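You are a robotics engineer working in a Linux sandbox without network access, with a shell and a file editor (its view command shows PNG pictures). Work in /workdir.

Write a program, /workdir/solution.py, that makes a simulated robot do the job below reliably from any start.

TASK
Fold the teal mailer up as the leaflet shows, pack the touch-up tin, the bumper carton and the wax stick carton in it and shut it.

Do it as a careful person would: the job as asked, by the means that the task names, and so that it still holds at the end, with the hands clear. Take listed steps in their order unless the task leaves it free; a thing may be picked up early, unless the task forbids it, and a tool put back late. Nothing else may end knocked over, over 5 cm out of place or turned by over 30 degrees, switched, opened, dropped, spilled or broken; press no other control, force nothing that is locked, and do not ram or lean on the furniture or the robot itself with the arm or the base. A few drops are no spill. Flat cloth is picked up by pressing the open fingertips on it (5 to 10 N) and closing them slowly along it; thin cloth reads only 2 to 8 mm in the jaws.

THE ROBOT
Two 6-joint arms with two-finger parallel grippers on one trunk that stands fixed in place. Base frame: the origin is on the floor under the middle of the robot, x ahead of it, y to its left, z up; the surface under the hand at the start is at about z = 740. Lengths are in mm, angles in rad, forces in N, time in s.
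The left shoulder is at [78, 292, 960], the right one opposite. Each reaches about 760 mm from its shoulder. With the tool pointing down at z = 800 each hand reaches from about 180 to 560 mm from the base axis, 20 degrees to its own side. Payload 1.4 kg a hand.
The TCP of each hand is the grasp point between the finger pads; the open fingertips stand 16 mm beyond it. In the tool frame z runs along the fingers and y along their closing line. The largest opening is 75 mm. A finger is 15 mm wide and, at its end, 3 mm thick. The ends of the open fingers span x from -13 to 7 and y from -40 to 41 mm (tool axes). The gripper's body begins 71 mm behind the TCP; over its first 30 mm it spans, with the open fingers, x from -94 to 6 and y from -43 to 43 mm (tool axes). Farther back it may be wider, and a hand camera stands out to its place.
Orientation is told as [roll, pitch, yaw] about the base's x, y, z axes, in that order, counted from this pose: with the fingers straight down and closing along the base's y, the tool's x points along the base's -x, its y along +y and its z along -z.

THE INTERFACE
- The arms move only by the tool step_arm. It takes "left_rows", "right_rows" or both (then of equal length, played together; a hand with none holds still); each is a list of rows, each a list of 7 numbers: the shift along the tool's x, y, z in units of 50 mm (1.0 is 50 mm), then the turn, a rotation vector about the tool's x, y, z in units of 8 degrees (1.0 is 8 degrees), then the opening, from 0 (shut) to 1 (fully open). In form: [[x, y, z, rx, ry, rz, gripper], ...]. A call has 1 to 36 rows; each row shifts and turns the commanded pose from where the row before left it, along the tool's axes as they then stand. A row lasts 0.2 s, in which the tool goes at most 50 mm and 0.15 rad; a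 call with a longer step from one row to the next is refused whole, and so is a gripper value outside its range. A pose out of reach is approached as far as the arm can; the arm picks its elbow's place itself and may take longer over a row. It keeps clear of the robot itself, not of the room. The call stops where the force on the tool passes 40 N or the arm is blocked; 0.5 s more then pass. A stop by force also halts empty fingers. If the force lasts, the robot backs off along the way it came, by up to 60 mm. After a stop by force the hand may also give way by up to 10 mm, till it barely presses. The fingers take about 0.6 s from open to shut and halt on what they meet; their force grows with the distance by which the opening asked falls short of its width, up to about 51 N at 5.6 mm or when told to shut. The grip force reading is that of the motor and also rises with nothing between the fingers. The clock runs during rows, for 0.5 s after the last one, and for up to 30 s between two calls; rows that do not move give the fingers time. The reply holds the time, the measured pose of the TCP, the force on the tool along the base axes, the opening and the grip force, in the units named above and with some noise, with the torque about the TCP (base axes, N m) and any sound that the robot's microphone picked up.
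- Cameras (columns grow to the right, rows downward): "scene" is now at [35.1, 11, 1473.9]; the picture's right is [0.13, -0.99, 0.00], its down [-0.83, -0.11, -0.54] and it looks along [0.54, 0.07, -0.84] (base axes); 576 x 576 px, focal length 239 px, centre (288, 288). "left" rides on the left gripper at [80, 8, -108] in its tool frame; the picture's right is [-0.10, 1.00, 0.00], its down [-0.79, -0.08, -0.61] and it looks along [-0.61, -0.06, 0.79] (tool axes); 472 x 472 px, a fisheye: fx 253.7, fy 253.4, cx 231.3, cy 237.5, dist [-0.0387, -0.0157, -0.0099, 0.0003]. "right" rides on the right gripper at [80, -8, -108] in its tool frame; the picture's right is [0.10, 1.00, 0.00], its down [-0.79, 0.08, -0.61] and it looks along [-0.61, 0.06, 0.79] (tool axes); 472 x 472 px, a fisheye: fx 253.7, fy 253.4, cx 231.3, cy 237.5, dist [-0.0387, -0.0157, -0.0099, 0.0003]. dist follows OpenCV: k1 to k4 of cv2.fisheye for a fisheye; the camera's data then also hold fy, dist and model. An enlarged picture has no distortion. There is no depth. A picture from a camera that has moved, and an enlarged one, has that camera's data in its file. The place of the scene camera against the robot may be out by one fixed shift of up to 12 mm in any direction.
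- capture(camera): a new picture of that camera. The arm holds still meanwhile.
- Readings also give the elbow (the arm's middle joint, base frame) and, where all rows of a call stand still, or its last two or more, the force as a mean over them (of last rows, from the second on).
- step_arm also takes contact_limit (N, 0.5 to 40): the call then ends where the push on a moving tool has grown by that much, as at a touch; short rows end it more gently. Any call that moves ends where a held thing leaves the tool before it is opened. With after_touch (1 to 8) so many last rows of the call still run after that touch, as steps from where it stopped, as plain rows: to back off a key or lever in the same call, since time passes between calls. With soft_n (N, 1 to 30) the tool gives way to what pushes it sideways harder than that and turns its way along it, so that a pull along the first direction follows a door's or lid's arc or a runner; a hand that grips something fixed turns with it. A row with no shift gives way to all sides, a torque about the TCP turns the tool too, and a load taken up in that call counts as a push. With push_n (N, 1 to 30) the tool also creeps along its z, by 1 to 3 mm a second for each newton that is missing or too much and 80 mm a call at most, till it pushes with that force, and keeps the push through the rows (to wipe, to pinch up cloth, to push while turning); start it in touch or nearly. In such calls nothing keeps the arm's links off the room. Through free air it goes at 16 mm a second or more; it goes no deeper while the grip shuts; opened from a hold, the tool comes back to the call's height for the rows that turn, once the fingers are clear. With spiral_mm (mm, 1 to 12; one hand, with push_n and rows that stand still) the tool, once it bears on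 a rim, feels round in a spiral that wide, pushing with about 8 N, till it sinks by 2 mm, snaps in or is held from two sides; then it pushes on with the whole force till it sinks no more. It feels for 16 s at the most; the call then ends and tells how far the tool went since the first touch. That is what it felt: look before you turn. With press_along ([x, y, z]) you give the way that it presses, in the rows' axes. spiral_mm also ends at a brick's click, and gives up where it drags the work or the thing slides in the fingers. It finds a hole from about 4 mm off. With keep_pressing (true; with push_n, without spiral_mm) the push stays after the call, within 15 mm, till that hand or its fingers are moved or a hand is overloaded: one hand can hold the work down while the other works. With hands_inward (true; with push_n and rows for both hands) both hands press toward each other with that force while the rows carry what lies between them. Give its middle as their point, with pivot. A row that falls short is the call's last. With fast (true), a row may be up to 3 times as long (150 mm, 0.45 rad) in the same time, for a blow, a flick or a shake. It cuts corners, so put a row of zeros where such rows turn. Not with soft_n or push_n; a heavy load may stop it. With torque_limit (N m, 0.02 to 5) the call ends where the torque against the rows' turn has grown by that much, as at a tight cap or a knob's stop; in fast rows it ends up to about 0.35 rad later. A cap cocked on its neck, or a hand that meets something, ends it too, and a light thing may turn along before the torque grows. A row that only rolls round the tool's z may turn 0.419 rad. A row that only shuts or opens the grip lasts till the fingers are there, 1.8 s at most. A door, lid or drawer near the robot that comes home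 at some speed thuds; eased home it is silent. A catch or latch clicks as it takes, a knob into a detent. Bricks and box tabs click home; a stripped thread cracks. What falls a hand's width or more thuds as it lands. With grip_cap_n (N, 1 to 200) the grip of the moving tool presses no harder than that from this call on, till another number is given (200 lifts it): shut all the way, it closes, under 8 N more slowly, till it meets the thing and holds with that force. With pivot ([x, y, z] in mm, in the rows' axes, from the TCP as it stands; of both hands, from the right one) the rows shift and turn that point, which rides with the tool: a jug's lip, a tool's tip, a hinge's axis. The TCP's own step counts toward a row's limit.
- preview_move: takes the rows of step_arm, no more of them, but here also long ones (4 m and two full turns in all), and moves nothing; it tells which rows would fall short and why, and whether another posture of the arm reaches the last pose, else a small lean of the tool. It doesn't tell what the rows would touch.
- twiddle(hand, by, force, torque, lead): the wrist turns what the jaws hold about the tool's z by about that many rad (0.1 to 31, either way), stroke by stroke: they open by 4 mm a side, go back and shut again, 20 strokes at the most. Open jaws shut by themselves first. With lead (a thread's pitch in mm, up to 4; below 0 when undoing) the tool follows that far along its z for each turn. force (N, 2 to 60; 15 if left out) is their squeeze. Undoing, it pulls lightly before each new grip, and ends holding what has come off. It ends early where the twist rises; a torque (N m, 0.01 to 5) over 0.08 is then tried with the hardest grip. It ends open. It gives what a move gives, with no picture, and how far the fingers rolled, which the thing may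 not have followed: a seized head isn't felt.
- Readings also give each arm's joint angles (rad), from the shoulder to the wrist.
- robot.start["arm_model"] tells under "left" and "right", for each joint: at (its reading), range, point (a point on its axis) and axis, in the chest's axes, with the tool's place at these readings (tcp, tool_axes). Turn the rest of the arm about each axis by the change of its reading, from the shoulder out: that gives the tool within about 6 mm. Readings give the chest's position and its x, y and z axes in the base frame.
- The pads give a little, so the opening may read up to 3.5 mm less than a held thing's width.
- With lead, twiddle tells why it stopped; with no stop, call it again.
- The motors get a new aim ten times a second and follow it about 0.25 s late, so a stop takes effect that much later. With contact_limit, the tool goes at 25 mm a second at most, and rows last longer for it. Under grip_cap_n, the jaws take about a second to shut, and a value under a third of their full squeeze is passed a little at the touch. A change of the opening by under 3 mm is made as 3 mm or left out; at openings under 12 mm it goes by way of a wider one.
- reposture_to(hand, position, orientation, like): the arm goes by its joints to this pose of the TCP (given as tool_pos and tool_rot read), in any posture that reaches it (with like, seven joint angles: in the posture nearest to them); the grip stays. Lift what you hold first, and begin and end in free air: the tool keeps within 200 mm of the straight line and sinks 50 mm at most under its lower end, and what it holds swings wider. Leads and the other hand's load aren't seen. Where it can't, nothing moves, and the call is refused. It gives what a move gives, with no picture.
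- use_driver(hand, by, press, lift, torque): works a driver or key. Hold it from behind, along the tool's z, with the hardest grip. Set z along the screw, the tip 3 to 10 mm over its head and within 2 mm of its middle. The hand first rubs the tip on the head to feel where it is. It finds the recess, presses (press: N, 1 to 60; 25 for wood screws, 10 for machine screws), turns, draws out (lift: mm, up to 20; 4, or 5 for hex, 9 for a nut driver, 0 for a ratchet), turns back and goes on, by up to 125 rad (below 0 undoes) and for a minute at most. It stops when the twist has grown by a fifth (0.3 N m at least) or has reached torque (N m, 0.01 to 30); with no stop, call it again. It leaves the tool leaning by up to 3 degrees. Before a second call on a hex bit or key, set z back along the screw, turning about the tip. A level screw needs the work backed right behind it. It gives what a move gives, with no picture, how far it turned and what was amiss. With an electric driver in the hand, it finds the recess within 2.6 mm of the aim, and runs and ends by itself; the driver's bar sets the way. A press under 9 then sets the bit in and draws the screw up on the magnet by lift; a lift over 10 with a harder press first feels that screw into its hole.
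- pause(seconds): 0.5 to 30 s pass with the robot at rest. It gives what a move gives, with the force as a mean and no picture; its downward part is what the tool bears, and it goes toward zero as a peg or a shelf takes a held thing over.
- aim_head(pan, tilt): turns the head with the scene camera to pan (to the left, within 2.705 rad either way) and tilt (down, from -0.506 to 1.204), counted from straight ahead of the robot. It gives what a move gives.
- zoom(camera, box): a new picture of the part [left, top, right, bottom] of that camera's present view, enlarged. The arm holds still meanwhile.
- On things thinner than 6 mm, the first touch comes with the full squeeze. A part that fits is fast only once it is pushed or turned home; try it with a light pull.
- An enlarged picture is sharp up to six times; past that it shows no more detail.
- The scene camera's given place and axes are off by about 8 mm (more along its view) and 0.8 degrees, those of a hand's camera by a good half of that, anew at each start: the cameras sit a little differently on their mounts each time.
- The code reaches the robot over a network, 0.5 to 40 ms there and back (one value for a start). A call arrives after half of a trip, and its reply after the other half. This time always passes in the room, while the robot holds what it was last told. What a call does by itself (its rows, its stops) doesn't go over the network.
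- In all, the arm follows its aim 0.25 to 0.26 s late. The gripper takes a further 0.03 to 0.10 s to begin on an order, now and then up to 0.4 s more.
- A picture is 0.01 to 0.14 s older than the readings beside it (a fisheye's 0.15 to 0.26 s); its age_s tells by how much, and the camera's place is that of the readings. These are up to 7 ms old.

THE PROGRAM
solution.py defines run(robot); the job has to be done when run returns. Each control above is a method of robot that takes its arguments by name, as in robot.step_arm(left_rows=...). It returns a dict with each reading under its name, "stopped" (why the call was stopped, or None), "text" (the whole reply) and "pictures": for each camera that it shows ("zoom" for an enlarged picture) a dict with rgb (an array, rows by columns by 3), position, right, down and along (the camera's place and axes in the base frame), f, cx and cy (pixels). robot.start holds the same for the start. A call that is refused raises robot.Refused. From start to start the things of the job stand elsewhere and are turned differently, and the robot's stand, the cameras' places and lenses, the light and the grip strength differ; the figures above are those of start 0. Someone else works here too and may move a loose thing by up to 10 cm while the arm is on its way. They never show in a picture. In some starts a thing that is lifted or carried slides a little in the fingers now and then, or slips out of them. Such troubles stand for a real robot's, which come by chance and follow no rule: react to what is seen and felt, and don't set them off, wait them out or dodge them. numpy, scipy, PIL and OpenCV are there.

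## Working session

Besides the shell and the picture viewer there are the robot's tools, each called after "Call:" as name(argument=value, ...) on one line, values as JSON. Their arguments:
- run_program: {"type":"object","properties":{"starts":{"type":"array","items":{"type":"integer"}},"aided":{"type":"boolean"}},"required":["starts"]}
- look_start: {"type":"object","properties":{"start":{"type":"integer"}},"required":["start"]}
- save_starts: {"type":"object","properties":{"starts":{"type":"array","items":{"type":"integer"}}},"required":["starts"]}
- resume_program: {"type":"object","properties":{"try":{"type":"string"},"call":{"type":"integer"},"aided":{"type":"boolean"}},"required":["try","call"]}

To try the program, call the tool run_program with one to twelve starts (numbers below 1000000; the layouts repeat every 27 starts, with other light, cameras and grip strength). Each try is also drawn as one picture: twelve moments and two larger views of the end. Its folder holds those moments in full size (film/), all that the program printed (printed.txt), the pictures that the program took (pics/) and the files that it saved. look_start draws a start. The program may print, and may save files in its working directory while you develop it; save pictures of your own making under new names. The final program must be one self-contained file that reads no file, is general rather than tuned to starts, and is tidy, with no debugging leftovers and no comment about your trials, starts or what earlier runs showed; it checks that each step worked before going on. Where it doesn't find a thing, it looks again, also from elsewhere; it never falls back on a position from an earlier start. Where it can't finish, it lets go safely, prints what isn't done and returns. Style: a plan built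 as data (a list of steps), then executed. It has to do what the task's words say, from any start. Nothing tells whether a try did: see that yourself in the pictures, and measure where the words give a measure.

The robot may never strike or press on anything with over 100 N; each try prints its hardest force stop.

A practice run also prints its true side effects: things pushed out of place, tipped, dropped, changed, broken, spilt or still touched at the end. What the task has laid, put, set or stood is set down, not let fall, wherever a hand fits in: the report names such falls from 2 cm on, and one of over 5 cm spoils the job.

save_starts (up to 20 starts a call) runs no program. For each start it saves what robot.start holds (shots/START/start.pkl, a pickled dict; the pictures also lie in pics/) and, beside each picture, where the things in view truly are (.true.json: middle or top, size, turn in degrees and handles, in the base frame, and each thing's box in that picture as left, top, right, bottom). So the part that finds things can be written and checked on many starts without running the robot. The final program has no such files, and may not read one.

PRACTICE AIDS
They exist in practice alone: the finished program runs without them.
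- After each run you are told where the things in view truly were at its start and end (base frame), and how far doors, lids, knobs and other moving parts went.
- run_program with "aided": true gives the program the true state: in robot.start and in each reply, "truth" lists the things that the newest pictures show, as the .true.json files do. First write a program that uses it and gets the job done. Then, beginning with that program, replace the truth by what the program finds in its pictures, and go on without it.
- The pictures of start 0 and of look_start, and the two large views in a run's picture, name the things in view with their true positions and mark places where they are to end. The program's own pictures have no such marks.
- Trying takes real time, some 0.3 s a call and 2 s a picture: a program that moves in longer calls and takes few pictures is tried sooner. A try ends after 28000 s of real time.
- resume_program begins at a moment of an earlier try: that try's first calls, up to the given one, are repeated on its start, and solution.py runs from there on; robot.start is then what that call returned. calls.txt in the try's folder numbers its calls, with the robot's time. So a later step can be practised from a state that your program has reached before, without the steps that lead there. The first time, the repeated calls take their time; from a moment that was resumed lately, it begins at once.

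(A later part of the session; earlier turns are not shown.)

```bash
cd /workdir; cat src/6_things.py; cat dev.py; cat sum.sh stp.sh tops.sh
```

```text
# ---- Looking over the table ----

def survey(bot, attempt):
    """Looks over the table from the head; each further attempt holds the arms elsewhere and turns the head."""
    bot.go('both', (ASIDE, Way((330, 300, 330), aim(270, 45, 90)))[attempt % 2], frame=DESK, settle=3)
    if attempt:
        bot.take(bot.robot.aim_head(pan=(0, -.3, .3)[attempt % 3], tilt=1))
    return bot.head_view(vec(450, 0, TABLE), 220 if attempt else 190)


def loose_creases(bot):
    """The creases of the parts that have been worked on, unless a latched side wall holds them fast."""
    return [name for name in CREASES
            if name not in bot.fast() and any(abs(bot.angles[other]) > 1 for other in CREASES if hangs_on(other, name))]


def locate_mailer(bot, disturbed):
    """Finds the mailer from the head and then from both hands; gives the head's view."""
    for attempt in range(3):
        head = survey(bot, attempt)
        rough = search(head, bot.angles, bot.mailer, 200, 180 if lies_flat(bot) else 60)
        if rough is None:
            continue
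        bot.place(bot.mailer if bot.mailer is not None and close(bot.mailer, rough, 30, 8) else rough)
        x, y = np.clip(bot.mailer[0, 3] - 70, 260, 380), bot.mailer[1, 3]
        bot.move({hand: [Way((max(200 - SIDE[hand] * y, 140), x, 180), aim(320, 8, 140), OPEN)] for hand in HANDS},
                 frame=DESK, settle=3)
        loose = dict.fromkeys(loose_creases(bot) if disturbed else (), 6)
        for creases in ([], list(loose)):
            views = {hand: bot.view(hand) for hand in HANDS}
            bot.angles = rescan([head, *views.values()], bot.mailer, bot.angles, creases)
            found = [bot.observe(hand, view, loose, start=search(view, bot.angles, bot.mailer, 80, 15))
                     for hand, view in views.items()]
            bot.align_head(head)
        if all(found):
            return head
    raise Trouble('the mailer is not to be seen')


def locate(bot, disturbed=False):
    """Finds the mailer, the leaflet and the things, wherever they are."""
    view = locate_mailer(bot, disturbed)
    if bot.near_limit is None:
        reach = apply(bot.mailer, OUTLINE)[:, 0]
        bot.near_limit, bot.far_limit = reach.min(), max(find_leaflet(view) or 0, reach.max() + 10)
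    bot.items = {}
    if len(bot.latched) == 2 and bot.angles['lid'] < 15 and bot.angles['tuck'] < 15:
        look_into_box(bot)
    for attempt in range(1, 4):
        missing = SIZES.keys() - bot.packed - bot.items.keys()
        bot.items.update({name: X for name in missing if (X := find_item(view, name)) is not None})
        if missing <= bot.items.keys():
            break
        view = survey(bot, attempt)


# ---- Sliding the blank ----

SHOULDER = {hand: vec(60, -300 * SIDE[hand]) for hand in HANDS}
SIDE_SPOTS = [(u, v) for u in (200, 220) for v in (-25, 0, 25)]
FLAT_SPOTS = ([(u, v) for u in (40, 85, 130, 160, 200, 225) for v in (-30, 0, 30)] + [(120, 185), (125, 90), (125, -85)] +
              [(u, v) for u in (30, 70) for v in (-95, 90, 150, 200, 260)])
WELL_ON_CARD = cv2.erode(AREAS.max(0), np.ones((17, 17))) > 0


def lies_flat(bot):
    return bot.angles['back'] < 8 and bot.angles['front'] < 8


def route(bot, goal):
    """The poses through which the blank slides to a goal without touching the leaflet."""
    start = bot.mailer
    count = math.ceil(max(norm(goal[:2, 3] - start[:2, 3]) / 20, abs(wrap(yaw_of(goal) - yaw_of(start))) / 5, 2))
    poses = [blend(start, goal, t) for t in np.linspace(0, 1, count + 1)]
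    for X in poses[1:-1] if lies_flat(bot) else ():
        X[0, 3] -= max(apply(X, OUTLINE)[:, 0].max() - bot.far_limit + 10, 0)
    return poses


def drag_spots(bot, poses):
    """Two points of the card on which the hands can bear all along the way, even if they slip; None if there are none."""
    spots = np.array([(u * side, v, 0) for side in (1, -1) for u, v in (FLAT_SPOTS if lies_flat(bot) else SIDE_SPOTS)])
    tracks = np.array([apply(X, spots) for X in poses])
    slipped = spots + .3 * (tracks[-1] - tracks[0]) @ poses[-1][:3, :3]
    usable = WELL_ON_CARD[cell(slipped)] & (tracks[..., 0] > np.clip(bot.near_limit + 10, 270, 315)).all(0)
    cost = {}
    for hand in HANDS:
        reach = norm(tracks[..., :2] - SHOULDER[hand], axis=2)
        cost[hand] = np.where(usable & ((reach > 230) & (reach < 460)).all(0),
                              norm(tracks[..., :2] - (370, -150 * SIDE[hand]), axis=2).max(0), np.inf)
    apart = (tracks[:, :, None, 1] - tracks[:, None, :, 1]).min(0) > 260
    total = np.where(apart, cost['left'][:, None] + cost['right'], np.inf)
    return dict(zip(HANDS, spots[list(np.unravel_index(total.argmin(), total.shape))])) if total.min() < np.inf else None


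def drag(bot, poses, spots):
    """Two fingertips bear on the card and slide it through some poses."""
    def point(hand, X):
        return apply(inv(DESK) @ X, spots[hand]) * mirror(hand)

    def way(hand, X, height, force=(0, 0, 0), step=25):
        return Way(point(hand, X) + (0, 0, height), aim(315), 0, force, step=step)

    def pull(hand, X, Y):
        shift = point(hand, Y) - point(hand, X)
        return 2.5 * shift / max(norm(shift), 2) + press

    def move(path, settle=2):
        bot.move({hand: path(hand) for hand in HANDS}, frame=DESK, settle=settle)

    press, end = vec(0, 0, -6), poses[-1]
    move(lambda h: [way(h, bot.mailer, 70), way(h, bot.mailer, 35)])
    for hand in HANDS:
        bot.look(hand)
    move(lambda h: [way(h, bot.mailer, 8, step=10), way(h, bot.mailer, 2, press, 3)], settle=1)
    move(lambda h: [way(h, Y, 2, pull(h, X, Y), 8) for X, Y in itertools.pairwise(poses)])
    forces = {hand: pull(hand, *poses[-2:]) for hand in HANDS}
    for _ in range(4):
        lag = {hand: -bot.miss(hand, DESK) * (1, 1, 0) for hand in HANDS}
        if max(map(norm, lag.values())) < 3.5:
            break
        forces = {hand: np.clip(forces[hand] + .15 * lag[hand], -6, 6) for hand in HANDS}
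        move(lambda h: [way(h, end, 2, forces[h])])
    move(lambda h: [way(h, end, 2, press), way(h, end, 3), way(h, end, 12), way(h, end, 70)])
    bot.mailer, view = end, bot.view('left')
    travel = np.mean([norm(point(hand, end) - point(hand, poses[0])) for hand in HANDS])
    bot.observe('left', view, moved=3 + travel / 8, start=search(view, bot.angles, end, 80, 15))
    bot.look('right')


def slide_to(bot, goal):
    """Brings the blank to a place, in short hauls."""
    bot.site = goal
    for haul in range(16):
        if close(bot.mailer, goal, 7 + haul / 2, 2 + haul / 4):
            return
        poses = route(bot, goal)[:7]
        while (spots := drag_spots(bot, poses)) is None:
            if len(poses) < 3:
                raise Trouble('the hands find no hold on the card')
            poses.pop()
        drag(bot, poses, spots)
    raise Trouble('the card does not follow the fingers')


# ---- Moving the tin and the cartons ----

WORK_ZONE = np.array([(x, y * side) for side in (1, -1) for x, y in ((150, 385), (440, 385), (560, 215), (640, 110))])
Grasp = namedtuple('Grasp', 'hand name frame lean')
PACK_LEAN = 31


def intrusion(point, zones):
    """How far a thing at this point comes into the room round any of the zones."""
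    hulls = [cv2.convexHull(zone[:, :2].astype(np.float32)) for zone in zones]
    return max([cv2.pointPolygonTest(hull, (float(point[0]), float(point[1])), True) + 60 for hull in hulls] + [0])


def hand_for(bot, name):
    return 'left' if bot.items[name][1, 3] > (-60 if name == 'tin' else 60) else 'right'


def bearing(hand, point):
    return math.atan2(*(point[:2] - SHOULDER[hand])[::-1]) / DEG


def facing(point, azimuth):
    """A frame on the table whose v axis has this azimuth."""
    return flat(*point[:2], azimuth - 90)


def item_way(height, lean, gap=None, back=0, camera=270, **more):
    """A hand over the thing at a frame's origin, leaning along the frame's v axis."""
    return Way((0, 4 - back, height), aim(camera, lean, 90), gap, **more)


def fits(bot, hand, frame, lean, height=5, camera=270):
    """Whether a hand can come down at a frame, clear of the robot and of the standing mailer."""
    for z in (height, 75):
        corners = bot.arms[hand].parts_at(item_way(z, lean, back=z / 4, camera=camera), frame)
        if corners is None or not lies_flat(bot) and (
                np.abs(apply(inv(bot.mailer), corners) - (0, 20, 150)) < (175, 100, 180)).all(1).any():
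            return False
    return True


def grasp_for(bot, name, leans=(30, 15, 0, 42, -15)):
    """A way to take a thing by its width, or None."""
    hand, X = hand_for(bot, name), bot.items[name]
    radial = bearing(hand, X[:2, 3])
    turns = (0, 25, -25, 50, -50) if name == 'tin' else sorted(wrap(yaw_of(X) - radial + vec(0, 180)), key=abs)
    grasps = (Grasp(hand, name, facing(X[:2, 3], radial + t), lean) for lean in leans for t in turns if abs(t) < 105)
    return next((grasp for grasp in grasps if fits(bot, hand, grasp.frame, grasp.lean)), None)


def glance(bot, hand, name, frame, way):
    """Looks at a thing from over the place where it was last seen; false if it has moved from there."""
    bot.go(hand, way, frame=frame, settle=3)
    before, found = bot.items[name], find_item(bot.view(hand), name, bot.items[name])
    if found is None:
        raise Trouble(f'the {name} is gone from its place')
    bot.items[name] = found
    return norm(found[:2, 3] - before[:2, 3]) < 35


def check_grip(bot):
    hand, name, _, _ = bot.carried
    if not 12 < bot.arms[hand].gap < SIZES[name][1] + 6:
        bot.carried = None
        raise Trouble(f'the {name} is not in the fingers')


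def pick(bot, grasp):
    """Takes a thing and lifts it a little; false if it does not lie as the grasp supposes."""
    hand, name, frame, lean = grasp
    bot.go(hand, item_way(130, lean, OPEN, 50), frame=frame, settle=0)
    for height in (75, 38):
        stayed = glance(bot, hand, name, frame, item_way(height, lean, OPEN, height / 4))
        twist = 0 if name == 'tin' else (yaw_of(bot.items[name]) - yaw_of(frame)) % 180 - 90
        if not stayed or abs(twist) > 20:
            return False
        frame = flat(*bot.items[name][:2, 3], yaw_of(frame) + twist)
    bot.go(hand, item_way(30, lean, min(SIZES[name][1] + 26, OPEN), step=10), item_way(5, lean, step=8),
           frame=frame, settle=2, trim=1)
    bot.go(hand, item_way(5, lean, 0), frame=frame, settle=7, grip_cap_n=25)
    bot.carried = grasp._replace(frame=frame)
    bot.go(hand, item_way(45, lean, step=10), frame=frame, settle=2)
    check_grip(bot)
    return True


def set_down(bot, frame):
    """Sets the carried thing on the table."""
    hand, name, _, lean = bot.carried
    bot.go(hand, item_way(45, lean, step=18), frame=frame, settle=0)
    check_grip(bot)
    bot.go(hand, item_way(4, lean, step=6), frame=frame, settle=2)
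    bot.go(hand, item_way(4, lean, min(SIZES[name][1] + 20, OPEN)), frame=frame, settle=3, grip_cap_n=200)
    bot.carried, bot.items[name] = None, frame @ pose(turn('z', 90))
    bot.go(hand, item_way(40, lean, back=10, step=12), frame=frame, settle=0)


def free_spot(bot, hand, name, zones, lean, towed=False):
    """The nearest place on the table that is out of the way and within reach."""
    start, others = bot.items[name][:2, 3], [X[:2, 3] for other, X in bot.items.items() if other != name]
    zones = zones + [apply(bot.mailer, OUTLINE)]

    def cost(spot):
        room = min([norm(start + (spot - start) * t - other) * (1 if t == 1 else 1.4 if towed else 9)
                    for other in others for t in sweep(0, 1, 4)], default=999)
        stretch = max(norm(spot - SHOULDER[hand]) - (460 if towed else 520), 0)
        return norm(spot - start) + 20 * intrusion(spot, zones) + 40 * max(110 - room, 0) + (25 if towed else 3) * stretch

    spots = [vec(x, -SIDE[hand] * y) for x in range(370, int(min(bot.far_limit - 65, 600)), 20) for y in range(260, 461, 20)]
    for spot in sorted(spots, key=cost):
        if fits(bot, hand, frame := facing(spot, bearing(hand, spot)), lean):
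            return frame
    raise Trouble(f'there is no free place for the {name}')


def rub(bot, hand, top, start, end, ways):
    """A fingertip comes down on a thing of height `top` and slides it from one frame to another.

    `ways` gives the hand's waypoint at the start and at the end, for a height and further options.
    """
    first, last = ways
    shift = end[:3, 3] - start[:3, 3]
    pull = 2 * shift / max(norm(shift), 1) + (0, 0, -6)
    bot.go(hand, first(top + 15), first(top + 5, step=5), first(top, force=(0, 0, -6), step=2), frame=start, settle=2)
    bot.go(hand, first(top, force=pull @ start[:3, :3] * mirror(hand)), frame=start, settle=0)
    bot.go(hand, last(top, force=pull @ end[:3, :3] * mirror(hand), step=10), last(top + 1), last(top + 25), frame=end)


def tow(bot, hand, name, zones):
    """Draws a thing that is too far off for a grasp nearer, under a fingertip. The camera stands aside to clear the table."""
    def leaning(angle):
        return lambda height, back=4, **more: item_way(height, angle, 0, back, camera=0, **more)

    top, azimuth = SIZES[name][2], bearing(hand, bot.items[name][:2, 3])
    frame, spot = facing(bot.items[name][:2, 3], azimuth), free_spot(bot, hand, name, zones, 30, towed=True)
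    far = leaning(next((a for a in (30, 40, 48) if fits(bot, hand, frame, a, top, camera=0)), 55))
    bot.go(hand, far(140, 110), frame=frame, settle=0)
    while not glance(bot, hand, name, frame, far(90, 60)):
        frame = facing(bot.items[name][:2, 3], azimuth)
    frame = facing(bot.items[name][:2, 3], azimuth)
    rub(bot, hand, top, frame, spot, (far, leaning(30)))
    bot.items[name] = spot @ inv(frame) @ bot.items[name]
    return spot


def put_aside(bot, name, zones):
    """Moves a thing to a free place outside the zones."""
    hand, grasp = hand_for(bot, name), grasp_for(bot, name)
    if grasp is None:
        spot, lean = tow(bot, hand, name, zones), 30
    else:
        spot, lean = free_spot(bot, hand, name, zones, grasp.lean), grasp.lean
        if not pick(bot, grasp):
            return
        set_down(bot, spot)
    glance(bot, hand, name, spot, item_way(75, lean, OPEN, 19))
    bot.go(hand, item_way(130, lean, back=50), frame=spot, settle=0)


def clear(bot, zones, fetch=False):
    """Moves whatever lies in the zones out of them and, with `fetch`, brings near what is out of reach."""
    for moves in range(9):
        depth = {name: intrusion(X[:2, 3], zones) for name, X in bot.items.items()}
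        names = [name for name in depth if depth[name] > 15 or fetch and grasp_for(bot, name) is None]
        if not names:
            return locate(bot) if moves else None
        name = max(names, key=depth.get)
        bot.go(OTHER[hand_for(bot, name)], ASIDE, frame=DESK, settle=0)
        put_aside(bot, name, zones + [WORK_ZONE])
    raise Trouble(f'the {name} stays in the way')


def square_up(bot):
    """Lays the flat blank square to the robot, between the table's edge and the leaflet, and clears the room round it."""
    goal = flat(max(min(np.clip(bot.near_limit + 28, 305, 328), bot.far_limit - 322), 285), 0, -90)
    clear(bot, [apply(X, OUTLINE) for X in route(bot, goal)[1:]])
    slide_to(bot, goal)
    clear(bot, [WORK_ZONE], fetch=True)


def make_space(bot):
    """Slides the blank away from the robot, now that its lid is off the table."""
    slide_to(bot, flat(np.clip(bot.far_limit - 205, 400, 406), 0, -90))


# ---- Packing ----

BERTHS = {'tin': (-51, 12), 'wax stick carton': (63, 12), 'bumper carton': (12, 0)}  # u in the box, and the hand's roll


def look_into_box(bot):
    """Notes which things lie in the box, and gives the points of them that show."""
    view = bot.head_view(apply(bot.mailer, (0, 0, 40)), 60)
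    bot.align_head(view)
    found = {name: points for name in SIZES if (points := find_in_box(view, bot.mailer, name)) is not None}
    bot.packed = set(found)
    return found


def put_in(bot, name):
    """Sets a thing down on the floor of the box; the hand rolls away from the nearer side wall."""
    for _ in range(5):
        if name not in bot.items:
            raise Trouble(f'the {name} is not to be seen')
        grasp = grasp_for(bot, name, (PACK_LEAN,))
        if grasp is None:
            put_aside(bot, name, [])
        elif pick(bot, grasp):
            break
    else:
        raise Trouble(f'the {name} cannot be taken')
    hand, width = grasp.hand, SIZES[name][1]
    u, roll = BERTHS[name][0] * SIDE[hand], BERTHS[name][1]
    level = aim(270, PACK_LEAN, 90)
    R, (c, s) = turn('y', -np.sign(u) * roll) @ level, cos_sin(roll)

    def way(height, gap=None, step=25):
        return Way((u - np.sign(u) * height * s / c, 7, 6 + width / 2 * s + height), R, gap, step=step)

    bot.go(hand, Way((215, -20, 45), level, step=18), settle=0)
    check_grip(bot)
    bot.go(hand, Way((190, -20, 100), level), Way((.7 * u, 0, 100), R, step=18), settle=3)
    check_grip(bot)
    bot.look(hand)
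    bot.go(hand, way(80), way(28, step=10), trim=1)
    bot.go(hand, way(0, step=6), settle=2)
    bot.go(hand, way(0, width + 9), settle=3, grip_cap_n=200)
    bot.carried = None
    del bot.items[name]
    bot.go(hand, way(30, step=10), way(90), READY, settle=2)


def pack(bot, name):
    """Puts a thing into the box and sees that it leaves room along the side walls for the lid's wings."""
    if name not in bot.packed:
        put_in(bot, name)
    for _ in range(3):
        points = look_into_box(bot).get(name)
        if points is None:
            raise Trouble(f'the {name} is not in the box')
        excess = max(points[:, 0].max() - 84, 0) + min(points[:, 0].min() + 84, 0)
        if abs(excess) < 4:
            return
        hand, (u, v) = 'right' if excess > 0 else 'left', points.mean(0)
        start, end = (bot.mailer @ pose(p=(x, v, 0)) for x in (u, u - excess - 4 * np.sign(excess)))

        def way(height, **more):
            return Way((0, 0, height), turn('y', -12) @ aim(270, PACK_LEAN, 90), 0, **more)

        bot.go(hand, way(110), frame=start)
        rub(bot, hand, SIZES[name][2] + 2 * HALF_CARD, start, end, (way, way))
        bot.go(hand, way(110), frame=end)
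        bot.go(hand, READY)




# ======== development wrapper ========
import sys, pickle, traceback
from PIL import Image
np.set_printoptions(precision=1,suppress=True,linewidth=170,legacy='1.25')
_log=open('log.txt','w'); _trace=[]; DEV=dict(n=0,truth=[],tang={},told={},tM=None,f=0)
def log(*a): _log.write(' '.join(str(x) for x in a)+'\n'); _log.flush()
def abbr(k): return ''.join(w[0] for w in k.split()) if ' ' in k else k
def short(name): return name.replace('teal mailer ','').replace('wall top','top').replace(' wall','').replace('lid wing','wing').replace(' flap','')
class Spy:
    def __init__(s,r): s._r=r; s.start=r.start; s.Refused=r.Refused; s.note(r.start)
    def note(s,r):
        DEV['r']=r; t=DEV['truth']=r.get('truth',DEV['truth']); DEV['tang'].update({short(x['name']):x['now'] for x in t if 'now' in x})
        for x in t:
            if x['name']=='teal mailer': DEV['tM']=flat(*x['centre'][:2],x['yaw']); DEV['tilt']=x.get('tilt')
            if x['name'][:3] in('tou','bum','wax'): DEV['tang'][x['name'][:3]]=f"{[int(c) for c in x['centre']]}{x['yaw']:.0f}"+(f"t{x['tilt']}" if x.get('tilt') else '')
    def __getattr__(s,k):
        def call(**a):
            r=getattr(s._r,k)(**a); DEV['n']+=1; s.note(r)
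            odd=[k[:60]+':'+str(v)[:110] for k,v in r.items() if not('times;' in k or k.startswith(('taken','left_','right_','chest','head','left joints','right joints','stop')) or k in('text','clock','pictures','truth'))]
            if r.get('stopped') or odd: log('!!',DEV['n'],(r.get('stopped') or '').replace('; the commanded pose is now the measured one','')[:500].replace('the force on the tool passed its limit at 40 N','FORCE'),*odd)
            return r
        return call
def caller():
    f=sys._getframe(2)
    while f.f_code.co_name in('go','braced','move','firmly','<lambda>','look','<listcomp>','_w'): f=f.f_back
    return f'{f.f_code.co_name}:{f.f_lineno-f.f_code.co_firstlineno}'
def news():
    Z,last=DEV['tang'],DEV['told']; o=[]; M=DEV['tM']
    if M is not None: Z['m']=f"{M[:2,3].astype(int).tolist()}{yaw_of(M):.0f}"+(f"t{DEV['tilt']}" if DEV.get('tilt') else '')
    for k,x in sorted(Z.items()):
        if (x!=last.get(k)) if isinstance(x,str) else abs(x-last.get(k,0))>=1: o.append(f'{k}{x}'.replace(' ','') if isinstance(x,str) else f'{abbr(k)}={x:.0f}'); last[k]=x
    return ' '.join(o)
def wrapped(owner,name):
    def deco(new):
        old=getattr(owner,name) if owner else globals()[name]
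        def _w(*a,**k): return new(old,*a,**k)
        setattr(owner,name,_w) if owner else globals().__setitem__(name,_w)
    return deco
@wrapped(Bot,'move')
def _(old,b,paths,**k):
    who=caller()
    try: old(b,paths,**k)
    finally:
        hs=[h for h in paths if len(paths)==1 or not b.hold or h!=b.hold.hand]; F=b.mailer if b.mailer is not None and k.get('frame') is None else DESK
        log(f"[{DEV['n']}]",who,news(),*[f"| {h[0]} {np.round(apply(inv(F)@b.arms[h].now,b.arms[h].tip)*mirror(h)).astype(int).tolist()} e{np.round(b.miss(h,F)).astype(int).tolist()} g{b.arms[h].gap:.0f}".replace(', ',',') for h in hs],*[f"F{h[0]}{f:.0f}" for h in HANDS if (f:=norm(DEV['r'].get(h+'_wrist_force',0)))>DEV.get('fmin',29)])
        _trace.append(dict(n=DEV['n'],M=DEV['tM'] if DEV['tM'] is not None else b.mailer,ang={k:x for k,x in (DEV['tang'] or b.angles).items() if k in PANELS},q={h:(a.q,a.gap,a.chain.bias,a.chain.shift) for h,a in b.arms.items()}))
@wrapped(None,'best_fit')
def _(old,*a): DEV['fit']=old(*a); return DEV['fit']
def overlay(v,G,ang):
    im=(255*(v.rgb/255)**.75).astype(np.uint8); im[~v.free]=im[~v.free]*.8; r=v.rim(panel_poses(G,ang)); d,ok=v.match(r.pixels,r.normals,3)
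    for p,g,o in zip(r.pixels,ok&(abs(d)<1.3),v.usable(r.pixels)):
        if o: cv2.circle(im,tuple(p.astype(int)),1,(255,255,0) if g else (255,0,0),-1)
    return im
@wrapped(Bot,'observe')
def _(old,b,h,v,*a,**k):
    who=caller(); before=b.where(h); M=b.mailer; ang=dict(b.angles); ok=old(b,h,v,*a,**k); f=DEV['fit']; n=DEV['n']
    im=overlay(v,f.pose,f.angles); cv2.putText(im,f'{n} {h[0]} {who}',(3,16),0,.55,(255,255,255),1); Image.fromarray(im).save(f'v{n:03d}.jpg',quality=88)
    log(f'[{n}] see',h[0],who,f.matched.total(),round(agreement(f),2),'' if ok else 'REJECTED',b.where(h)-before,*([f"{abbr(c)}:{b.angles[c]:.0f}/{x:.0f}" for c,x in DEV['tang'].items() if c in PANELS and (abs(b.angles[c]-x)>3 or who.startswith('straigh') and c in('front','back') or who.startswith(('tuck_in','straddle','look_at')) and c in('lid','tuck','back'))] if DEV['tang'] else [f"{abbr(c)}~{x:.0f}" for c,x in b.angles.items() if abs(ang[c]-x)>2]))
    return ok
@wrapped(None,'find_item')
def _(old,v,name,near=None):
    X=old(v,name,near); im=v.rgb.copy(); l,w,h=SIZES[name]; DEV['f']+=1
    if X is not None: cv2.polylines(im,[cv2.convexHull(v.pixels(apply(X,cuboid((-l/2,l/2),(-w/2,w/2),(0,h)))).astype(np.int32))],True,(0,255,0))
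    Image.fromarray(im).save(f"f{DEV['n']:03d}{name[0]}.jpg",quality=92); log(f"[{DEV['n']}] find",name[:3],X is not None and (X[:2,3],round(yaw_of(X))),DEV['tang'].get(name[:3].replace('tin','tou'),'')); return X
@wrapped(None,'find_in_box')
def _(old,v,M,name):
    P=old(v,M,name); Image.fromarray(v.rgb).save(f"f{DEV['n']:03d}.jpg",quality=92); log(f"[{DEV['n']}] inbox",name[:3],P is not None and (len(P),P.min(0),P.max(0))); return P
@wrapped(None,'rescan')
def _(old,views,M,ang,cs):
    r=old(views,M,ang,cs)
    if cs: log('rescan',*[f"{abbr(c)}:{ang[c]:.0f}>{r[c]:.0f}/{DEV['tang'].get(c,np.nan):.0f}" for c in cs if abs(r[c]-ang[c])>2 or abs(r[c]-DEV['tang'].get(c,r[c]))>4])
    return r
@wrapped(None,'recover')
def _(old,b): log('RECOVER'); old(b); log('recovered',*[f"{abbr(c)}:{b.angles[c]:.0f}/{x:.0f}" for c,x in DEV['tang'].items() if c in PANELS and abs(b.angles[c]-x)>4])
HOLDS=[s.hold for s in PLAN]
class Done(Exception): pass
@wrapped(None,'perform')
def _(old,b,step):
    i=PLAN.index(step); log('==',i,step.name)
    try: old(b,step)
    except Trouble as e:
        log('TROUBLE',i,e)
        if UPTO<99: raise Done()
        raise
    finally: pickle.dump(_trace,open('trace.pkl','wb'))
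    if i in SHAKE: SHAKE.remove(i); raise Trouble('shake')
    d=dict(vars(b),robot=None,hold=b.hold and HOLDS.index(b.hold),arms={h:dict(vars(a),chain=vars(a.chain),motors=vars(a.motors)) for h,a in b.arms.items()})
    pickle.dump((d,DEV['n'],DEV['tang']),open(f'{i}.ck','wb')); log('SAVED',i,DEV['n'])
    if i==UPTO: raise Done()
def load(robot,path):
    b=Bot.__new__(Bot); d,DEV['n'],DEV['tang']=pickle.load(open(path,'rb')); vars(b).update(d); b.robot=robot; b.arms={}; b.hold=None if d['hold'] is None else HOLDS[d['hold']]
    b.angles.update(b.fast())
    for h,v in d['arms'].items():
        a=b.arms[h]=Arm.__new__(Arm); vars(a).update(v)
        for k in('chain','motors'): c=Chain.__new__(Chain); vars(c).update(v[k]); setattr(a,k,c)
    return b
@wrapped(None,'run')
def _(old,robot):
    robot=Spy(robot)
    try:
        b=load(robot,FROM) if FROM else Bot(robot); first=int(FROM.split('/')[-1][:-3])+1 if FROM else 0
        undone=execute(b,PLAN[first:]); let_go(b)
        log('FINAL','UNDONE '+undone[0].name if undone else 'ok',f"lid~{b.angles['lid']:.0f}",*[f'{abbr(k)}={x:.0f}' for k,x in sorted(DEV['tang'].items()) if k.split()[-1] in('lid','tuck','wing','top')])
    except Done: pass
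    except Exception: log('CRASH',traceback.format_exc()[-900:])
#!/bin/bash
# usage: sum.sh RUN [tail]
for d in /workdir/runs/$1*; do echo "### $(basename $d): $(grep -E '^(==|!!|TROU|FINAL|CRASH)' $d/log.txt | grep -v -e 'held thing left' -e 'heard:click' | awk '/^==/{last=$2;next}{printf "[%s] %s; ",last,substr($0,1,130)}END{print "last:",last}')"; [ "${2:-0}" != 0 ] && tail -$2 $d/log.txt | cut -c1-200; done; true
#!/bin/bash
# usage: stp.sh RUNPREFIX step [step...] : the log of these steps
r=$1; shift
for d in /workdir/runs/$r*; do echo "### $(basename $d)"; for s in "$@"; do awk -v s=$s '/^==/{on=($2==s)} on' $d/log.txt | grep -v -e SAVED  | sed -E "s,(bum|tou|wax)\[[^ ]* ${KEEP:+XX},,g" | cut -c1-190; done; done
#!/bin/bash
# per roll: pre-bend, finger place at the end of the rise, (top, inner) at each waypoint of the turn
python3 - "$@" <<'P'
import sys,re,glob
for r in sys.argv[1:]:
  for d in sorted(glob.glob(f'/workdir/runs/{r}*')):
    try: L=open(d+'/log.txt').read().split('\n')
    except: continue
    A={}; mx={}; on=None
    for l in L+['== 99']:
        if l.startswith('[') and ' see ' not in l:
            for k,v in re.findall(r' ([lr][tio])=(-?\d+)',l): A[k]=int(v); mx[k]=max(mx.get(k,0),int(v))
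        if l.startswith('==') or l.startswith('RECOVER'):
            if on and seq: print(d.split('/')[-1][:13],on,'pre',pre,' '.join(seq),'max',mx.get(on+'t'),mx.get(on+'i'),res)
            on={'16':'l','19':'r'}.get(l.split()[1]) if l.startswith('==') else None; seq=[]; res=''; pre=mx.get(f'{on}i'); n=0
        elif on and 'turn_side' in l and l.startswith('[') and A.get(on+'o',0)>=84:
            p=re.search(r'\| . \[(\d+),-?\d+,(\d+)\]',l); n+=1
            if n in(1,2,5,8,9,10,11): seq.append(f"({p[1]},{p[2]}){A.get(on+'t')}/{A.get(on+'i')}")
        elif on and 'click' in l: res+='c'*l.count('click')
        elif on and 'roll_side:13' in l: res+='.'
        elif on and l.startswith('TROUBLE'): res+=' TROUBLE'
P
```

```bash
cd /workdir; cat src/3_vision.py; ls runs | tail -12
```

```text
# ---- Seeing the mailer ----

Rim = namedtuple('Rim', 'panel points pixels normals')
Fit = namedtuple('Fit', 'pose twist covariance angles spread seen matched')
CELL = 4
TABLE_GRID = np.stack(np.meshgrid(np.arange(0, 1000, CELL), np.arange(-700, 700, CELL), TABLE, indexing='ij'), -1)[:, :, 0]


def camera_pose(picture):
    return pose(from_axes([picture['right'], picture['down'], picture['along']]), picture['position'])


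class View:
    """A picture with its camera. Pixels that may show the given parts of the robot are not `free`."""

    def __init__(self, picture, place, far_parts=(), near_parts=()):
        self.pose, self.rgb, self.dist = place, picture['rgb'], picture.get('dist')
        self.focal, self.centre = vec(picture['f'], picture.get('fy', picture['f'])), vec(picture['cx'], picture['cy'])
        self.smooth = cv2.GaussianBlur(self.rgb.astype(np.float32), (0, 0), .7)
        red, green = self.smooth[..., 0], self.smooth[..., 1]
        self.chroma = green - red
        hue = self.chroma / (green + red + 10)
        self.teal = np.clip((hue - .05) / .2, 0, 1)
        grey = ((hue > -.09) & (hue < .14) | (self.smooth.max(2) < 14)).astype(np.uint8)
        grey = cv2.morphologyEx(grey, cv2.MORPH_OPEN, np.ones((5, 5)))
        robot = grey & cv2.dilate(self.cover(far_parts), np.ones((25, 25))) | self.cover(near_parts)
        self.free = cv2.dilate(robot, np.ones((7, 7))) == 0
        if self.dist is not None:
            rows, columns = np.indices(hue.shape)
            self.free &= np.hypot(columns - self.centre[0], rows - self.centre[1]) < 1.02 * self.focal[0]

    def project(self, points):
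        """The pixels of points that are given in the camera's frame."""
        if self.dist is None:
            return self.centre + self.focal * points[..., :2] / np.maximum(points[..., 2:], 1)
        radius = norm(points[..., :2], axis=-1, keepdims=True) + 1e-9
        angle = np.arctan2(radius, points[..., 2:])
        stretch = np.polyval([*self.dist[::-1], 1], np.minimum(angle, 1.3) ** 2)
        return self.centre + self.focal * points[..., :2] / radius * angle * stretch

    def pixels(self, points):
        return self.project(apply(inv(self.pose), points))

    def on_table(self, pixels, height):
        rays = (pixels - self.centre) / self.focal
        if self.dist is not None:
            rays = cv2.fisheye.undistortPoints(rays[:, None], np.eye(3), vec(*self.dist))[:, 0]
        rays = rays @ self.pose[:3, :2].T + self.pose[:3, 2]
        return self.pose[:3, 3] + rays * (TABLE + height - self.pose[2, 3]) / np.minimum(rays[:, 2:], -.05)

    def cover(self, bodies):
        """The pixels that convex bodies cover."""
        mask = np.zeros(self.rgb.shape[:2], np.uint8)
        for corners in bodies:
            corners = apply(inv(self.pose), corners)
            points = (corners[:, None] + corners).reshape(-1, 3) / 2
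            pixels = np.clip(self.project(points[points[:, 2] > 15]), -3000, 3000).astype(np.int32)
            if len(pixels) > 2:
                cv2.fillConvexPoly(mask, cv2.convexHull(pixels), 1)
        return mask

    @staticmethod
    def sample(image, pixels, outside=0):
        return map_coordinates(image, [pixels[..., 1] - .5, pixels[..., 0] - .5], order=1, cval=outside)

    def usable(self, pixels):
        index, size = np.floor(pixels).astype(int), np.array(self.free.shape[::-1])
        column, row = np.moveaxis(np.clip(index, 0, size - 1), -1, 0)
        return ((index > 2) & (index < size - 3)).all(-1) & self.free[row, column]

    def rectified(self, image, grid=TABLE_GRID):
        """The image's values at a grid of points in the room; 0 where they are hidden."""
        points = apply(inv(self.pose), grid)
        pixels = self.project(points)
        shown = self.usable(pixels) & (points[..., 2] > .3 * norm(points, axis=-1))
        return (self.sample(image.astype(np.float32), pixels) * shown).astype(np.float32)

    def rim(self, panels, chosen=True):
        """The edge points that should show, for the panels' poses in the camera's frame."""
        index = np.nonzero(np.broadcast_to(chosen, RIM_PANEL.shape))[0]
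        X = panels[RIM_PANEL[index]]
        face, origin = X[:, :3, 2], X[:, :3, 3]
        near_face = -np.sign(np.sum(face * origin, 1))[:, None] * face * HALF_CARD
        points = np.einsum('nij,nj->ni', X[:, :3, :3], RIM_POINT[index]) + origin + near_face
        outward = np.einsum('nij,nj->ni', X[:, :3, :3], RIM_NORMAL[index])
        pixels = self.project(points)
        normals = (self.project(points + .1 * np.cross(face, outward)) - pixels)[:, ::-1] * (1, -1)
        normals /= norm(normals, axis=1, keepdims=True) + 1e-12
        normals *= np.sign(np.sum(normals * (self.project(points + .1 * outward) - pixels), 1))[:, None]
        distance = norm(points, axis=1)
        hits = ray_hits(panels, points)
        hits[RIM_PANEL[index], np.arange(len(index))] = np.inf
        shown = ((1 - hits.min(0)) * distance < 2) & (points[:, 2] > .3 * distance)
        # Against other card an edge shows only by its brown cut face.
        pixel_size, facing = distance / self.focal[0], -np.sum(outward * points, 1) / distance
        beside = outward + points * (facing / distance)[:, None]
        beside *= (3.5 * pixel_size / (norm(beside, axis=1) + 1e-9))[:, None]
        on_card = ray_hits(panels, points + beside).min(0) < np.inf
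        shown &= ~on_card | RIM_IS_CUT[index] & (2 * HALF_CARD * facing > 1.2 * pixel_size)
        return Rim(RIM_PANEL[index][shown], points[shown], pixels[shown], normals[shown])

    def contrast(self, pixels, normals):
        """How clearly teal ends at these pixels, from 0 to 1."""
        inner, outer = (self.sample(self.chroma, pixels + side * normals) for side in (-2.5, 2.5))
        return np.clip((inner - outer) / (np.abs(inner) + 6), 0, 1) * self.sample(self.teal, pixels - 2.5 * normals)

    def match(self, pixels, normals, reach):
        """How far along its normal the teal ends at each pixel, and whether it does within `reach`."""
        offsets = np.arange(-reach - 2.5, reach + 2.51, .5)
        line = pixels[:, None] + offsets[:, None] * normals[:, None]
        chroma, teal = self.sample(self.chroma, line), self.sample(self.teal, line)
        j = np.arange(5, len(offsets) - 5)
        drop = np.clip((chroma[:, j - 4] - chroma[:, j + 4]) / (np.abs(chroma[:, j - 4]) + 6), 0, 1)
        drop *= teal[:, j - 5] * self.usable(line[:, j])
        before, slope, after = (chroma[:, k - 1] - chroma[:, k + 1] for k in (j - 1, j, j + 1))
        merit = drop * (drop > .3) * (slope >= np.maximum(before, after)) * (slope > 1)
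        k, i = j[(merit * (1 - .5 * np.abs(offsets[j]) / reach)).argmax(1)], np.arange(len(pixels))
        excess = chroma[i, k] - (chroma[i, k - 4] + chroma[i, k + 4]) / 2
        fine = np.clip(excess / np.maximum(chroma[i, k - 1] - chroma[i, k + 1], 1e-3), -1, 1)
        return offsets[k] + fine, merit.max(1) > 0


def panel_poses(mailer, angles):
    return mailer @ np.array(list(fold(angles).values()))


def refine(view, expected, covariance, angles, slack, start=None):
    """Fits the model to the picture's edges.

    `expected` is the mailer's pose in the camera's frame and `covariance` that of its twist; `slack` tells how many
    degrees each crease may differ from `angles`. The fit begins at the pose `start`, if one is given.
    """
    n, current = len(CREASES), expected if start is None else start
    prior = block_diag(np.diag([(slack.get(name, .01) * DEG) ** -2 for name in CREASES]), inv(covariance))
    offset = current @ inv(expected)
    change, fitted = np.r_[np.zeros(n), offset[:3, 3], rotvec_of(offset)], angles
    for reach in (20, 12, 8, 5, 3, 3):
        panels = panel_poses(current, fitted)
        rim = view.rim(panels)
        lit = view.sample(view.smooth[..., 1], rim.pixels - 2.5 * rim.normals) > 10
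        seen = rim.panel[view.usable(rim.pixels) & lit]
        error, found = view.match(rim.pixels, rim.normals, reach)
        error, (panel, points, pixels, normals) = error[found], (x[found] for x in rim)
        slope = np.stack([np.sum((view.project(points + .1 * e) - pixels) * normals, 1) / .1 for e in np.eye(3)], 1)
        swings = [np.cross(points - apply(X, (*PANELS[name].crease, 0)), slope) @ X[:3, :3] @ crease_axis(name)
                  for name, X in zip(CREASES, panels[1:])]
        J = np.c_[MOVED_BY[panel] * np.stack(swings, 1), slope, np.cross(points, slope)]
        step = np.zeros(n + 6)
        for softness in (2, 1, 1, 1, 1):
            outlier = 1 + ((error - J @ step) / max(reach / 4, .8) / softness) ** 2
            weight = outlier ** (-1 if reach > 4 else -2) / max(reach / 2, 1.5) ** 2
            information = J.T @ (J * weight[:, None]) + prior
            step = np.linalg.solve(information, J.T @ (weight * error) - prior @ change)
        change += step
        fitted = {name: angles[name] + x / DEG for name, x in zip(CREASES, change)}
        current = pose(rotation(step[n + 3:]), step[n:n + 3]) @ current
    spread, names = inv(information), np.array(list(PANELS))
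    return Fit(current, change[n:], spread[n:, n:], fitted, dict(zip(CREASES, np.sqrt(np.diag(spread)) / DEG)),
               Counter(names[seen]), Counter(names[panel[np.abs(error - J @ step) < 1.3]]))


def agreement(fit):
    """The share of the expected edge points that the picture bears out."""
    return fit.matched.total() / max(fit.seen.total(), 90)


def edge_merit(view, panels, crease):
    """How well the picture shows the edges of all that hangs on a crease."""
    rim = view.rim(panels, MOVED_BY[RIM_PANEL, CREASES.index(crease)])
    contrast = np.max([view.contrast(rim.pixels + shift * rim.normals, rim.normals) for shift in (-2, 0, 2)], 0)
    return np.sum((contrast - .35)[view.usable(rim.pixels)])


def best_fit(view, mailer, covariance, angles, slack, other_place=None):
    """The best of the fits that begin as expected, at another place, and with other angles of the loose creases."""
    expected, start = inv(view.pose) @ mailer, None
    fit = refine(view, expected, covariance, angles, slack)
    if other_place is not None:
        other = refine(view, expected, covariance, angles, slack, inv(view.pose) @ other_place)
        if other.matched.total() > fit.matched.total():
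            fit, start = other, inv(view.pose) @ other_place
    for name in CREASES:
        if slack[name] > 3 and fit.matched[name] < .7 * fit.seen[name] + 4:
            low, high = angles[name] - 4 * slack[name], angles[name] + 4 * slack[name]
            trials = np.arange(max(low, -3 if angles[name] >= 0 else -70), min(high, 178), 2.5)
            likeliest = max(trials, key=lambda x: edge_merit(view, panel_poses(fit.pose, {**fit.angles, name: x}), name))
            other = refine(view, expected, covariance, {**angles, name: likeliest}, slack, start)
            if other.matched.total() > fit.matched.total() + 3:
                fit, angles = other, {**angles, name: likeliest}
    return fit


def search(view, angles, near=None, reach=150, turning=180):
    """The mailer's rough pose: where its outline covers the most teal and the least of anything else."""
    half, eye = 85, view.pose[:3, 3]
    teal = view.rectified(2 * view.teal - 1)
    if near is None:
        near = flat(*TABLE_GRID[np.unravel_index(cv2.blur(np.maximum(teal, 0), (50, 50)).argmax(), teal.shape)][:2], 0)
    allowed, padded = norm(TABLE_GRID - near[:3, 3], axis=-1) < reach, np.pad(teal, half)
    outlines = [apply(X, CORNERS[name]) for name, X in fold(angles).items()]
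    best, most = None, 100
    for yaw in yaw_of(near) + np.arange(-turning, turning, 3):
        shape = np.zeros((2 * half + 1,) * 2, np.float32)
        for outline in outlines:
            corners = apply(flat(*near[:2, 3], yaw), outline)
            shadow = eye + (corners - eye) * (eye[2] - TABLE) / np.maximum(eye[2] - corners[:, 2:], 30)
            cv2.fillPoly(shape, [np.round((shadow - near[:3, 3])[:, 1::-1] / CELL + half).astype(np.int32)], 1)
        score = cv2.matchTemplate(padded, shape, cv2.TM_CCORR) * allowed
        if score.max() > most:
            best, most = flat(*TABLE_GRID[np.unravel_index(score.argmax(), score.shape)][:2], yaw), score.max()
    return best


def postures(crease):
    """Angles to try for a crease, together with those of the creases that run on from it."""
    hand, _, kind = crease.rpartition(' ')
    if kind == 'outer':
        return [sided(hand, {'outer': outer, 'top': .45 * bend, 'inner': .55 * bend})
                for outer in range(0, 91, 10) for bend in range(0, 181, 12)]
    if kind == 'lid':
        return [{'lid': lid, 'tuck': tuck} for lid in range(0, 91, 10) for tuck in range(0, 91, 15)]
    angles = {'ear': range(-45, 110, 9), 'wing': range(-18, 110, 9), 'front': range(0, 100, 9), 'back': range(0, 100, 9)}
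    return [{crease: angle} for angle in angles.get(kind, ())]


def rescan(views, mailer, angles, creases):
    """The angles of creases that may stand anywhere: each in turn is set where the outline best covers the teal."""
    gains = [(2 * view.teal - 1) * view.free * (norm(mailer[:3, 3] - view.pose[:3, 3]) / view.focal[0]) ** 2
             for view in views]  # in square millimetres

    def merit(trial):
        panels = [apply(mailer @ X, CORNERS[name]) for name, X in fold(trial).items()]
        total = -100 * sum(abs(trial[name] - angles[name]) ** .5 for name in creases)
        for view, gain in zip(views, gains):
            mask = np.zeros(gain.shape, np.uint8)
            for corners in panels:
                outline = np.linspace(corners, np.roll(corners, -1, 0), 3, endpoint=False, axis=1).reshape(-1, 3)
                cv2.fillPoly(mask, [np.clip(view.pixels(outline), -3000, 3000).astype(np.int32)], 1)
            total += cv2.mean(gain, mask)[0] * cv2.countNonZero(mask)
        return total

    best = dict(angles)
    for name in 2 * creases:
        best = max([best] + [{**best, **trial} for trial in postures(name)], key=merit)
    for name in creases:
        best = max(({**best, name: best[name] + change} for change in (0, -3, 3, -6, 6)), key=merit)
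    return best


# ---- Seeing the other things ----

SIZES = {'tin': (54, 54, 22), 'wax stick carton': (80, 28, 19), 'bumper carton': (70, 45, 20)}
FAN = np.array([cos_sin(angle) for angle in np.arange(0, 360, 11.25)]).T


def tints(view):
    """The logarithms of red, green and blue, measured against those of the wooden table top."""
    colours = np.log(view.smooth + 5)
    red, green, blue = colours.transpose(2, 0, 1)
    wood = view.free & (red > green) & (red - green < .4) & (green - blue > .2)
    return (colours - np.median(colours[wood if wood.any() else view.free], 0)).transpose(2, 0, 1)


def colour_mask(view, name):
    red, green, blue = tints(view)
    if name == 'tin':
        return cv2.morphologyEx(((blue - red > .3) & view.free).astype(np.uint8), cv2.MORPH_OPEN, np.ones((5, 5)))
    tint = (red - green) / .33 if name == 'bumper carton' else (green - blue) / .22 * (np.abs(red - green) < .28)
    strong, weak = (cv2.medianBlur(((tint > least) & view.free).astype(np.uint8), 3) for least in (1, .55))
    return cv2.morphologyEx(binary_propagation(strong, mask=weak).astype(np.uint8), cv2.MORPH_CLOSE, np.ones((13, 13)))


def fit_item(view, name, hull):
    """The pose on the table at which a thing best fills an outline in the picture, and the misfit that is left."""
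    length, width, height = SIZES[name]
    shape = (cylinder((0, 0, height - 1), (0, 0, height), length / 2 - 3, 16) if name == 'tin' else
             cuboid((-length / 2, length / 2), (-width / 2, width / 2), (0, height)))
    middle = view.on_table(hull, shape[:, 2].mean()).mean(0)
    scale, extent = view.focal[0] / norm(middle - view.pose[:3, 3]), (hull @ FAN).max(0)

    def gaps(x):
        return np.r_[((view.pixels(apply(flat(*x[:3]), shape)) @ FAN).max(0) + x[3] - extent) / scale, x[3]]

    fits = [least_squares(gaps, vec(*middle[:2], yaw, 0), loss='soft_l1', max_nfev=25)
            for yaw in ((0,) if name == 'tin' else (0, 45, 90, 135))]
    fit = min(fits, key=lambda f: f.cost)
    return flat(*fit.x[:3]), (np.abs(fit.fun).mean() * scale + max(abs(fit.x[3]) - 2, 0)) / (1 + 1.5 * scale)


def find_item(view, name, near=None):
    """The pose of the tin or a carton on the table, from the outline of its colour; None if it does not show."""
    (red, green, blue), mask, length = tints(view), colour_mask(view, name), SIZES[name][0]
    best, least = None, 2 if near is None else 3.5
    for contour in cv2.findContours(mask, cv2.RETR_EXTERNAL, cv2.CHAIN_APPROX_NONE)[0]:
        hull = cv2.convexHull(contour)[:, 0] + .5
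        ground = view.on_table(hull, 15)[:, :2]
        middle, size = (ground.min(0) + ground.max(0)) / 2, norm(np.ptp(ground, axis=0))
        if len(contour) < 25 or not (.7 * length < size < 2.6 * length and 150 < middle[0] < 850 and abs(middle[1]) < 680):
            continue
        x, y, w, h = cv2.boundingRect(contour)
        patch = np.s_[y:y + h, x:x + w]
        printed = np.ptp(np.percentile(green[patch][mask[patch] > 0], (10, 95))) > .6 and green[patch].max() > -.4
        if name == 'tin' and (not printed or view.teal[patch].mean() > .3):
            continue
        ring = hull.mean(0) + 1.7 * (contour[:, 0] - hull.mean(0))
        on_wood = np.mean((np.abs(view.sample(blue - red, ring, 9)) < .25) & (view.sample(green, ring) > -.9))
        if on_wood > .4 if near is None else norm(middle - near[:2, 3]) < 160:
            place, error = fit_item(view, name, hull)
            if error < least:
                best, least = place, error
    return best


def find_in_box(view, mailer, name):
    """The points (u, v) of a thing's top that show between the walls of the box; None if it is not there."""
    grid = np.stack(np.meshgrid(np.arange(-93, 94), np.arange(-28, 54), SIZES[name][2] + 3), -1)[:, :, 0]
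    mask = colour_mask(view, name)
    if name == 'tin':  # its label is bluer than the card
        _, green, blue = tints(view)
        mask = blue - green > np.median((blue - green)[view.teal > .9]) + .2
    mask = (view.rectified(mask, apply(mailer, grid)) > .5).astype(np.uint8)
    mask = cv2.morphologyEx(cv2.morphologyEx(mask, cv2.MORPH_OPEN, np.ones((3, 3))), cv2.MORPH_CLOSE, np.ones((17, 17)))
    _, labels, stats, _ = cv2.connectedComponentsWithStats(mask)
    areas = stats[1:, cv2.CC_STAT_AREA]
    return grid[labels == 1 + areas.argmax()][:, :2] if areas.max(initial=0) > 400 else None


def find_leaflet(view):
    """How far ahead the foot of the leaflet stands; None if it does not show."""
    red, _, blue = tints(view)
    paper = (view.rectified((blue - red > .35) & (red > -.25)) > .5).astype(np.uint8)
    paper = cv2.morphologyEx(paper, cv2.MORPH_OPEN, np.ones((1, 12)))
    paper *= (TABLE_GRID[..., 0] > 450) & (np.abs(TABLE_GRID[..., 1]) < 400)
    rows = np.nonzero(paper.sum(1) > 10)[0]
    return CELL * rows[0] if len(rows) else None


113_start47
114_start47
115_start47
116_start47
117_start52
117_start53
117_start54
117_start55
117_start56
117_start57
117_start58
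117_start59
```

```bash
cd /workdir; grep -n -B14 -A14 'TROUBLE' runs/117_start57/log.txt | cut -c1-220 | head -60; echo ......; grep -n -B16 -A6 'TROUBLE' runs/117_start53/log.txt | cut -c1-220
```

```text
406-[388] lift_edge:29  | r [255,-1,10] e[1,4,0] g72
407-[389] lift_edge:31  | r [243,-3,9] e[-4,2,1] g73
408-[390] lift_edge:32  | r [243,-3,9] e[-4,2,0] g73
409-[391] lift_edge:35 ri=22 ro=3 rt=9 | r [229,-8,32] e[-10,-3,-4] g70
410-[392] lift_edge:35 ri=31 ro=7 rt=14 | r [213,-7,52] e[-7,-2,-5] g60
411-[394] lift_edge:43 ri=13 ro=0 rt=-0 | r [261,-9,37] e[1,-4,-5] g72
412-[395] lift_edge:20  | r [260,-6,36] e[0,-1,-3] g75
413-[396] see r lift_edge:21 231 0.86  [ 1.7 -1.3  0.5]
414-[397] lift_edge:24  | r [269,-5,99] e[2,0,0] g75
415-SAVED 18 397
416-== 19 roll the right side wall and latch it
417-[398] turn_side:34  | r [276,-11,25] e[1,-3,-5] g0
418-!! 399 stopped in row 12 (right hand): FORCE (the readings are from after the stop)
419-[399] turn_side:35 ri=14 rt=1 | r [241,-6,9] e[0,0,0] g0
420:TROUBLE 19 a hand was held up
421-RECOVER
422-[400] withdraw:8  | r [326,347,58] e[4,-2,-2] g0
423-[401] withdraw:8  | l [70,411,162] e[-16,23,53] g0
424-[402] let_go:14  | l [426,217,191] e[-4,7,-19] g0
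425-[404] let_go:14  | r [428,210,212] e[-2,0,2] g0
426-[406] survey:2  | l [429,210,207] e[-1,0,-3] g0 | r [429,209,211] e[-1,-1,1] g0
427-[409] locate_mailer:9  | l [198,338,179] e[-1,-3,-1] g75 | r [200,340,179] e[-1,-1,-1] g75
428-[411] see l locate_mailer:15 159 0.91  [-3.   1.   0.4]
429-[411] see r locate_mailer:15 205 0.9  [-0.8 -3.7  0.8] rfe:87/91 rbe:90/93
430-rescan rt:0>6/1
431-[413] see l locate_mailer:15 161 0.93  [-0.2  0.7  0.5] rfe:87/91 rt:6/1
432-[413] see r locate_mailer:15 203 0.89  [-0.4 -0.8  0.3] rfe:86/91 rt:6/1 rbe:90/93
433-[413] find wax (array([ 583.7, -295.5]), 5) [594, -297, 749]1
434-[413] find tin (array([547.8, 389.4]), -1) [559, 389, 751]30
......
463-[441] find tin (array([546.4, 315. ]), 0) [552, 319, 751]9
464-[441] find bum (array([ 368.2, -457. ]), 154) [371, -455, 750]-27
465-[441] find wax (array([ 556.9, -316.1]), 177) [559, -314, 749]177
466-SAVED 20 441
467-== 21 pack the tin
468-[442] change_hold:6  | l [233,-28,187] e[3,2,-3] g75 | r [235,-30,185] e[5,0,-5] g75
469-[443] pick:3  | l [309,495,126] e[-5,-5,-4] g75
470-[444] glance:2  | l [313,530,72] e[-2,-1,-3] g75
471-[445] find tin (array([550.5, 321.8]), 0) [552, 319, 751]9
472-[446] glance:2  | l [323,543,33] e[2,-2,-5] g75
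473-[447] find tin (array([550.1, 322.9]), 0) [552, 319, 751]9
474-[449] pick:10  | l [322,553,4] e[-1,-1,-1] g75
475-[450] pick:12  | l [321,553,4] e[-2,-1,-1] g52
476-!! 451 stopped in row 6 (left hand): the held thing left the tool
477-[452] pick:14 tou[551,322,751]-4 | l [322,557,47] e[-1,2,2] g12
478-[453] put_in:20  | l [214,-21,42] e[-1,-1,-3] g0
479:TROUBLE 21 the tin is not in the fingers
480-RECOVER
481-[454] withdraw:8  | l [216,334,136] e[0,1,-1] g0
482-[455] withdraw:6  | r [230,383,188] e[1,0,0] g75
483-[456] withdraw:8  | r [287,381,283] e[3,-2,1] g75
484-[457] let_go:14  | l [432,209,210] e[2,-1,0] g0
485-[459] let_go:14  | r [430,208,211] e[0,-2,1] g75
```

```bash
cd /workdir; ls runs/117_start57 | grep -v -e jpg -e ck; sed -n 397,402p runs/117_start57/calls.txt | cut -c1-600; grep -l "FORCE" runs/*/log.txt | tail -30 | while read f; do echo "## $f"; grep -A6 FORCE $f | grep -E "FORCE|withdraw" | cut -c1-170 | head -5; done 2>/dev/null | tail -60
```

```text
calls.txt
film
film.png
log.txt
pics
printed.txt
solution.py
trace.pkl
397 707.0 s step_arm
398 711.0 s step_arm
399 713.9 s step_arm
400 716.6 s step_arm
401 719.6 s step_arm
402 723.7 s step_arm
## runs/101_start28/log.txt
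!! 359 stopped in row 2 (left hand): FORCE (the readings are from after the stop)
[360] withdraw:8 li=15 lt=35 lid=-1 | l [130,339,158] e[-1,-1,0] g26
[361] withdraw:8 lfe=90 | r [89,375,110] e[-1,0,0] g0
## runs/101_start32/log.txt
!! 397 stopped in row 2 (left hand): FORCE (the readings are from after the stop)
[398] withdraw:8 li=16 | l [92,336,167] e[-3,0,-4] g38
[399] withdraw:8 lt=38 | r [89,372,109] e[-1,-1,-1] g0
!! 433 stopped in row 2 (left hand): FORCE (the readings are from after the stop)
[434] withdraw:8 li=16 | l [93,336,167] e[-2,0,-5] g38
## runs/106_start50/log.txt
!! 391 stopped in row 1 (left hand): FORCE (the readings are from after the stop)
[392] withdraw:6  | r [103,406,31] e[0,0,0] g25
[393] withdraw:8  | r [101,351,129] e[-2,1,3] g25
[394] withdraw:8  | l [86,386,108] e[0,0,-2] g0
## runs/110_start47/log.txt
!! 595 stopped in row 7 (right hand): FORCE (the readings are from after the stop)
## runs/117_start57/log.txt
!! 399 stopped in row 12 (right hand): FORCE (the readings are from after the stop)
[400] withdraw:8  | r [326,347,58] e[4,-2,-2] g0
[401] withdraw:8  | l [70,411,162] e[-16,23,53] g0
```

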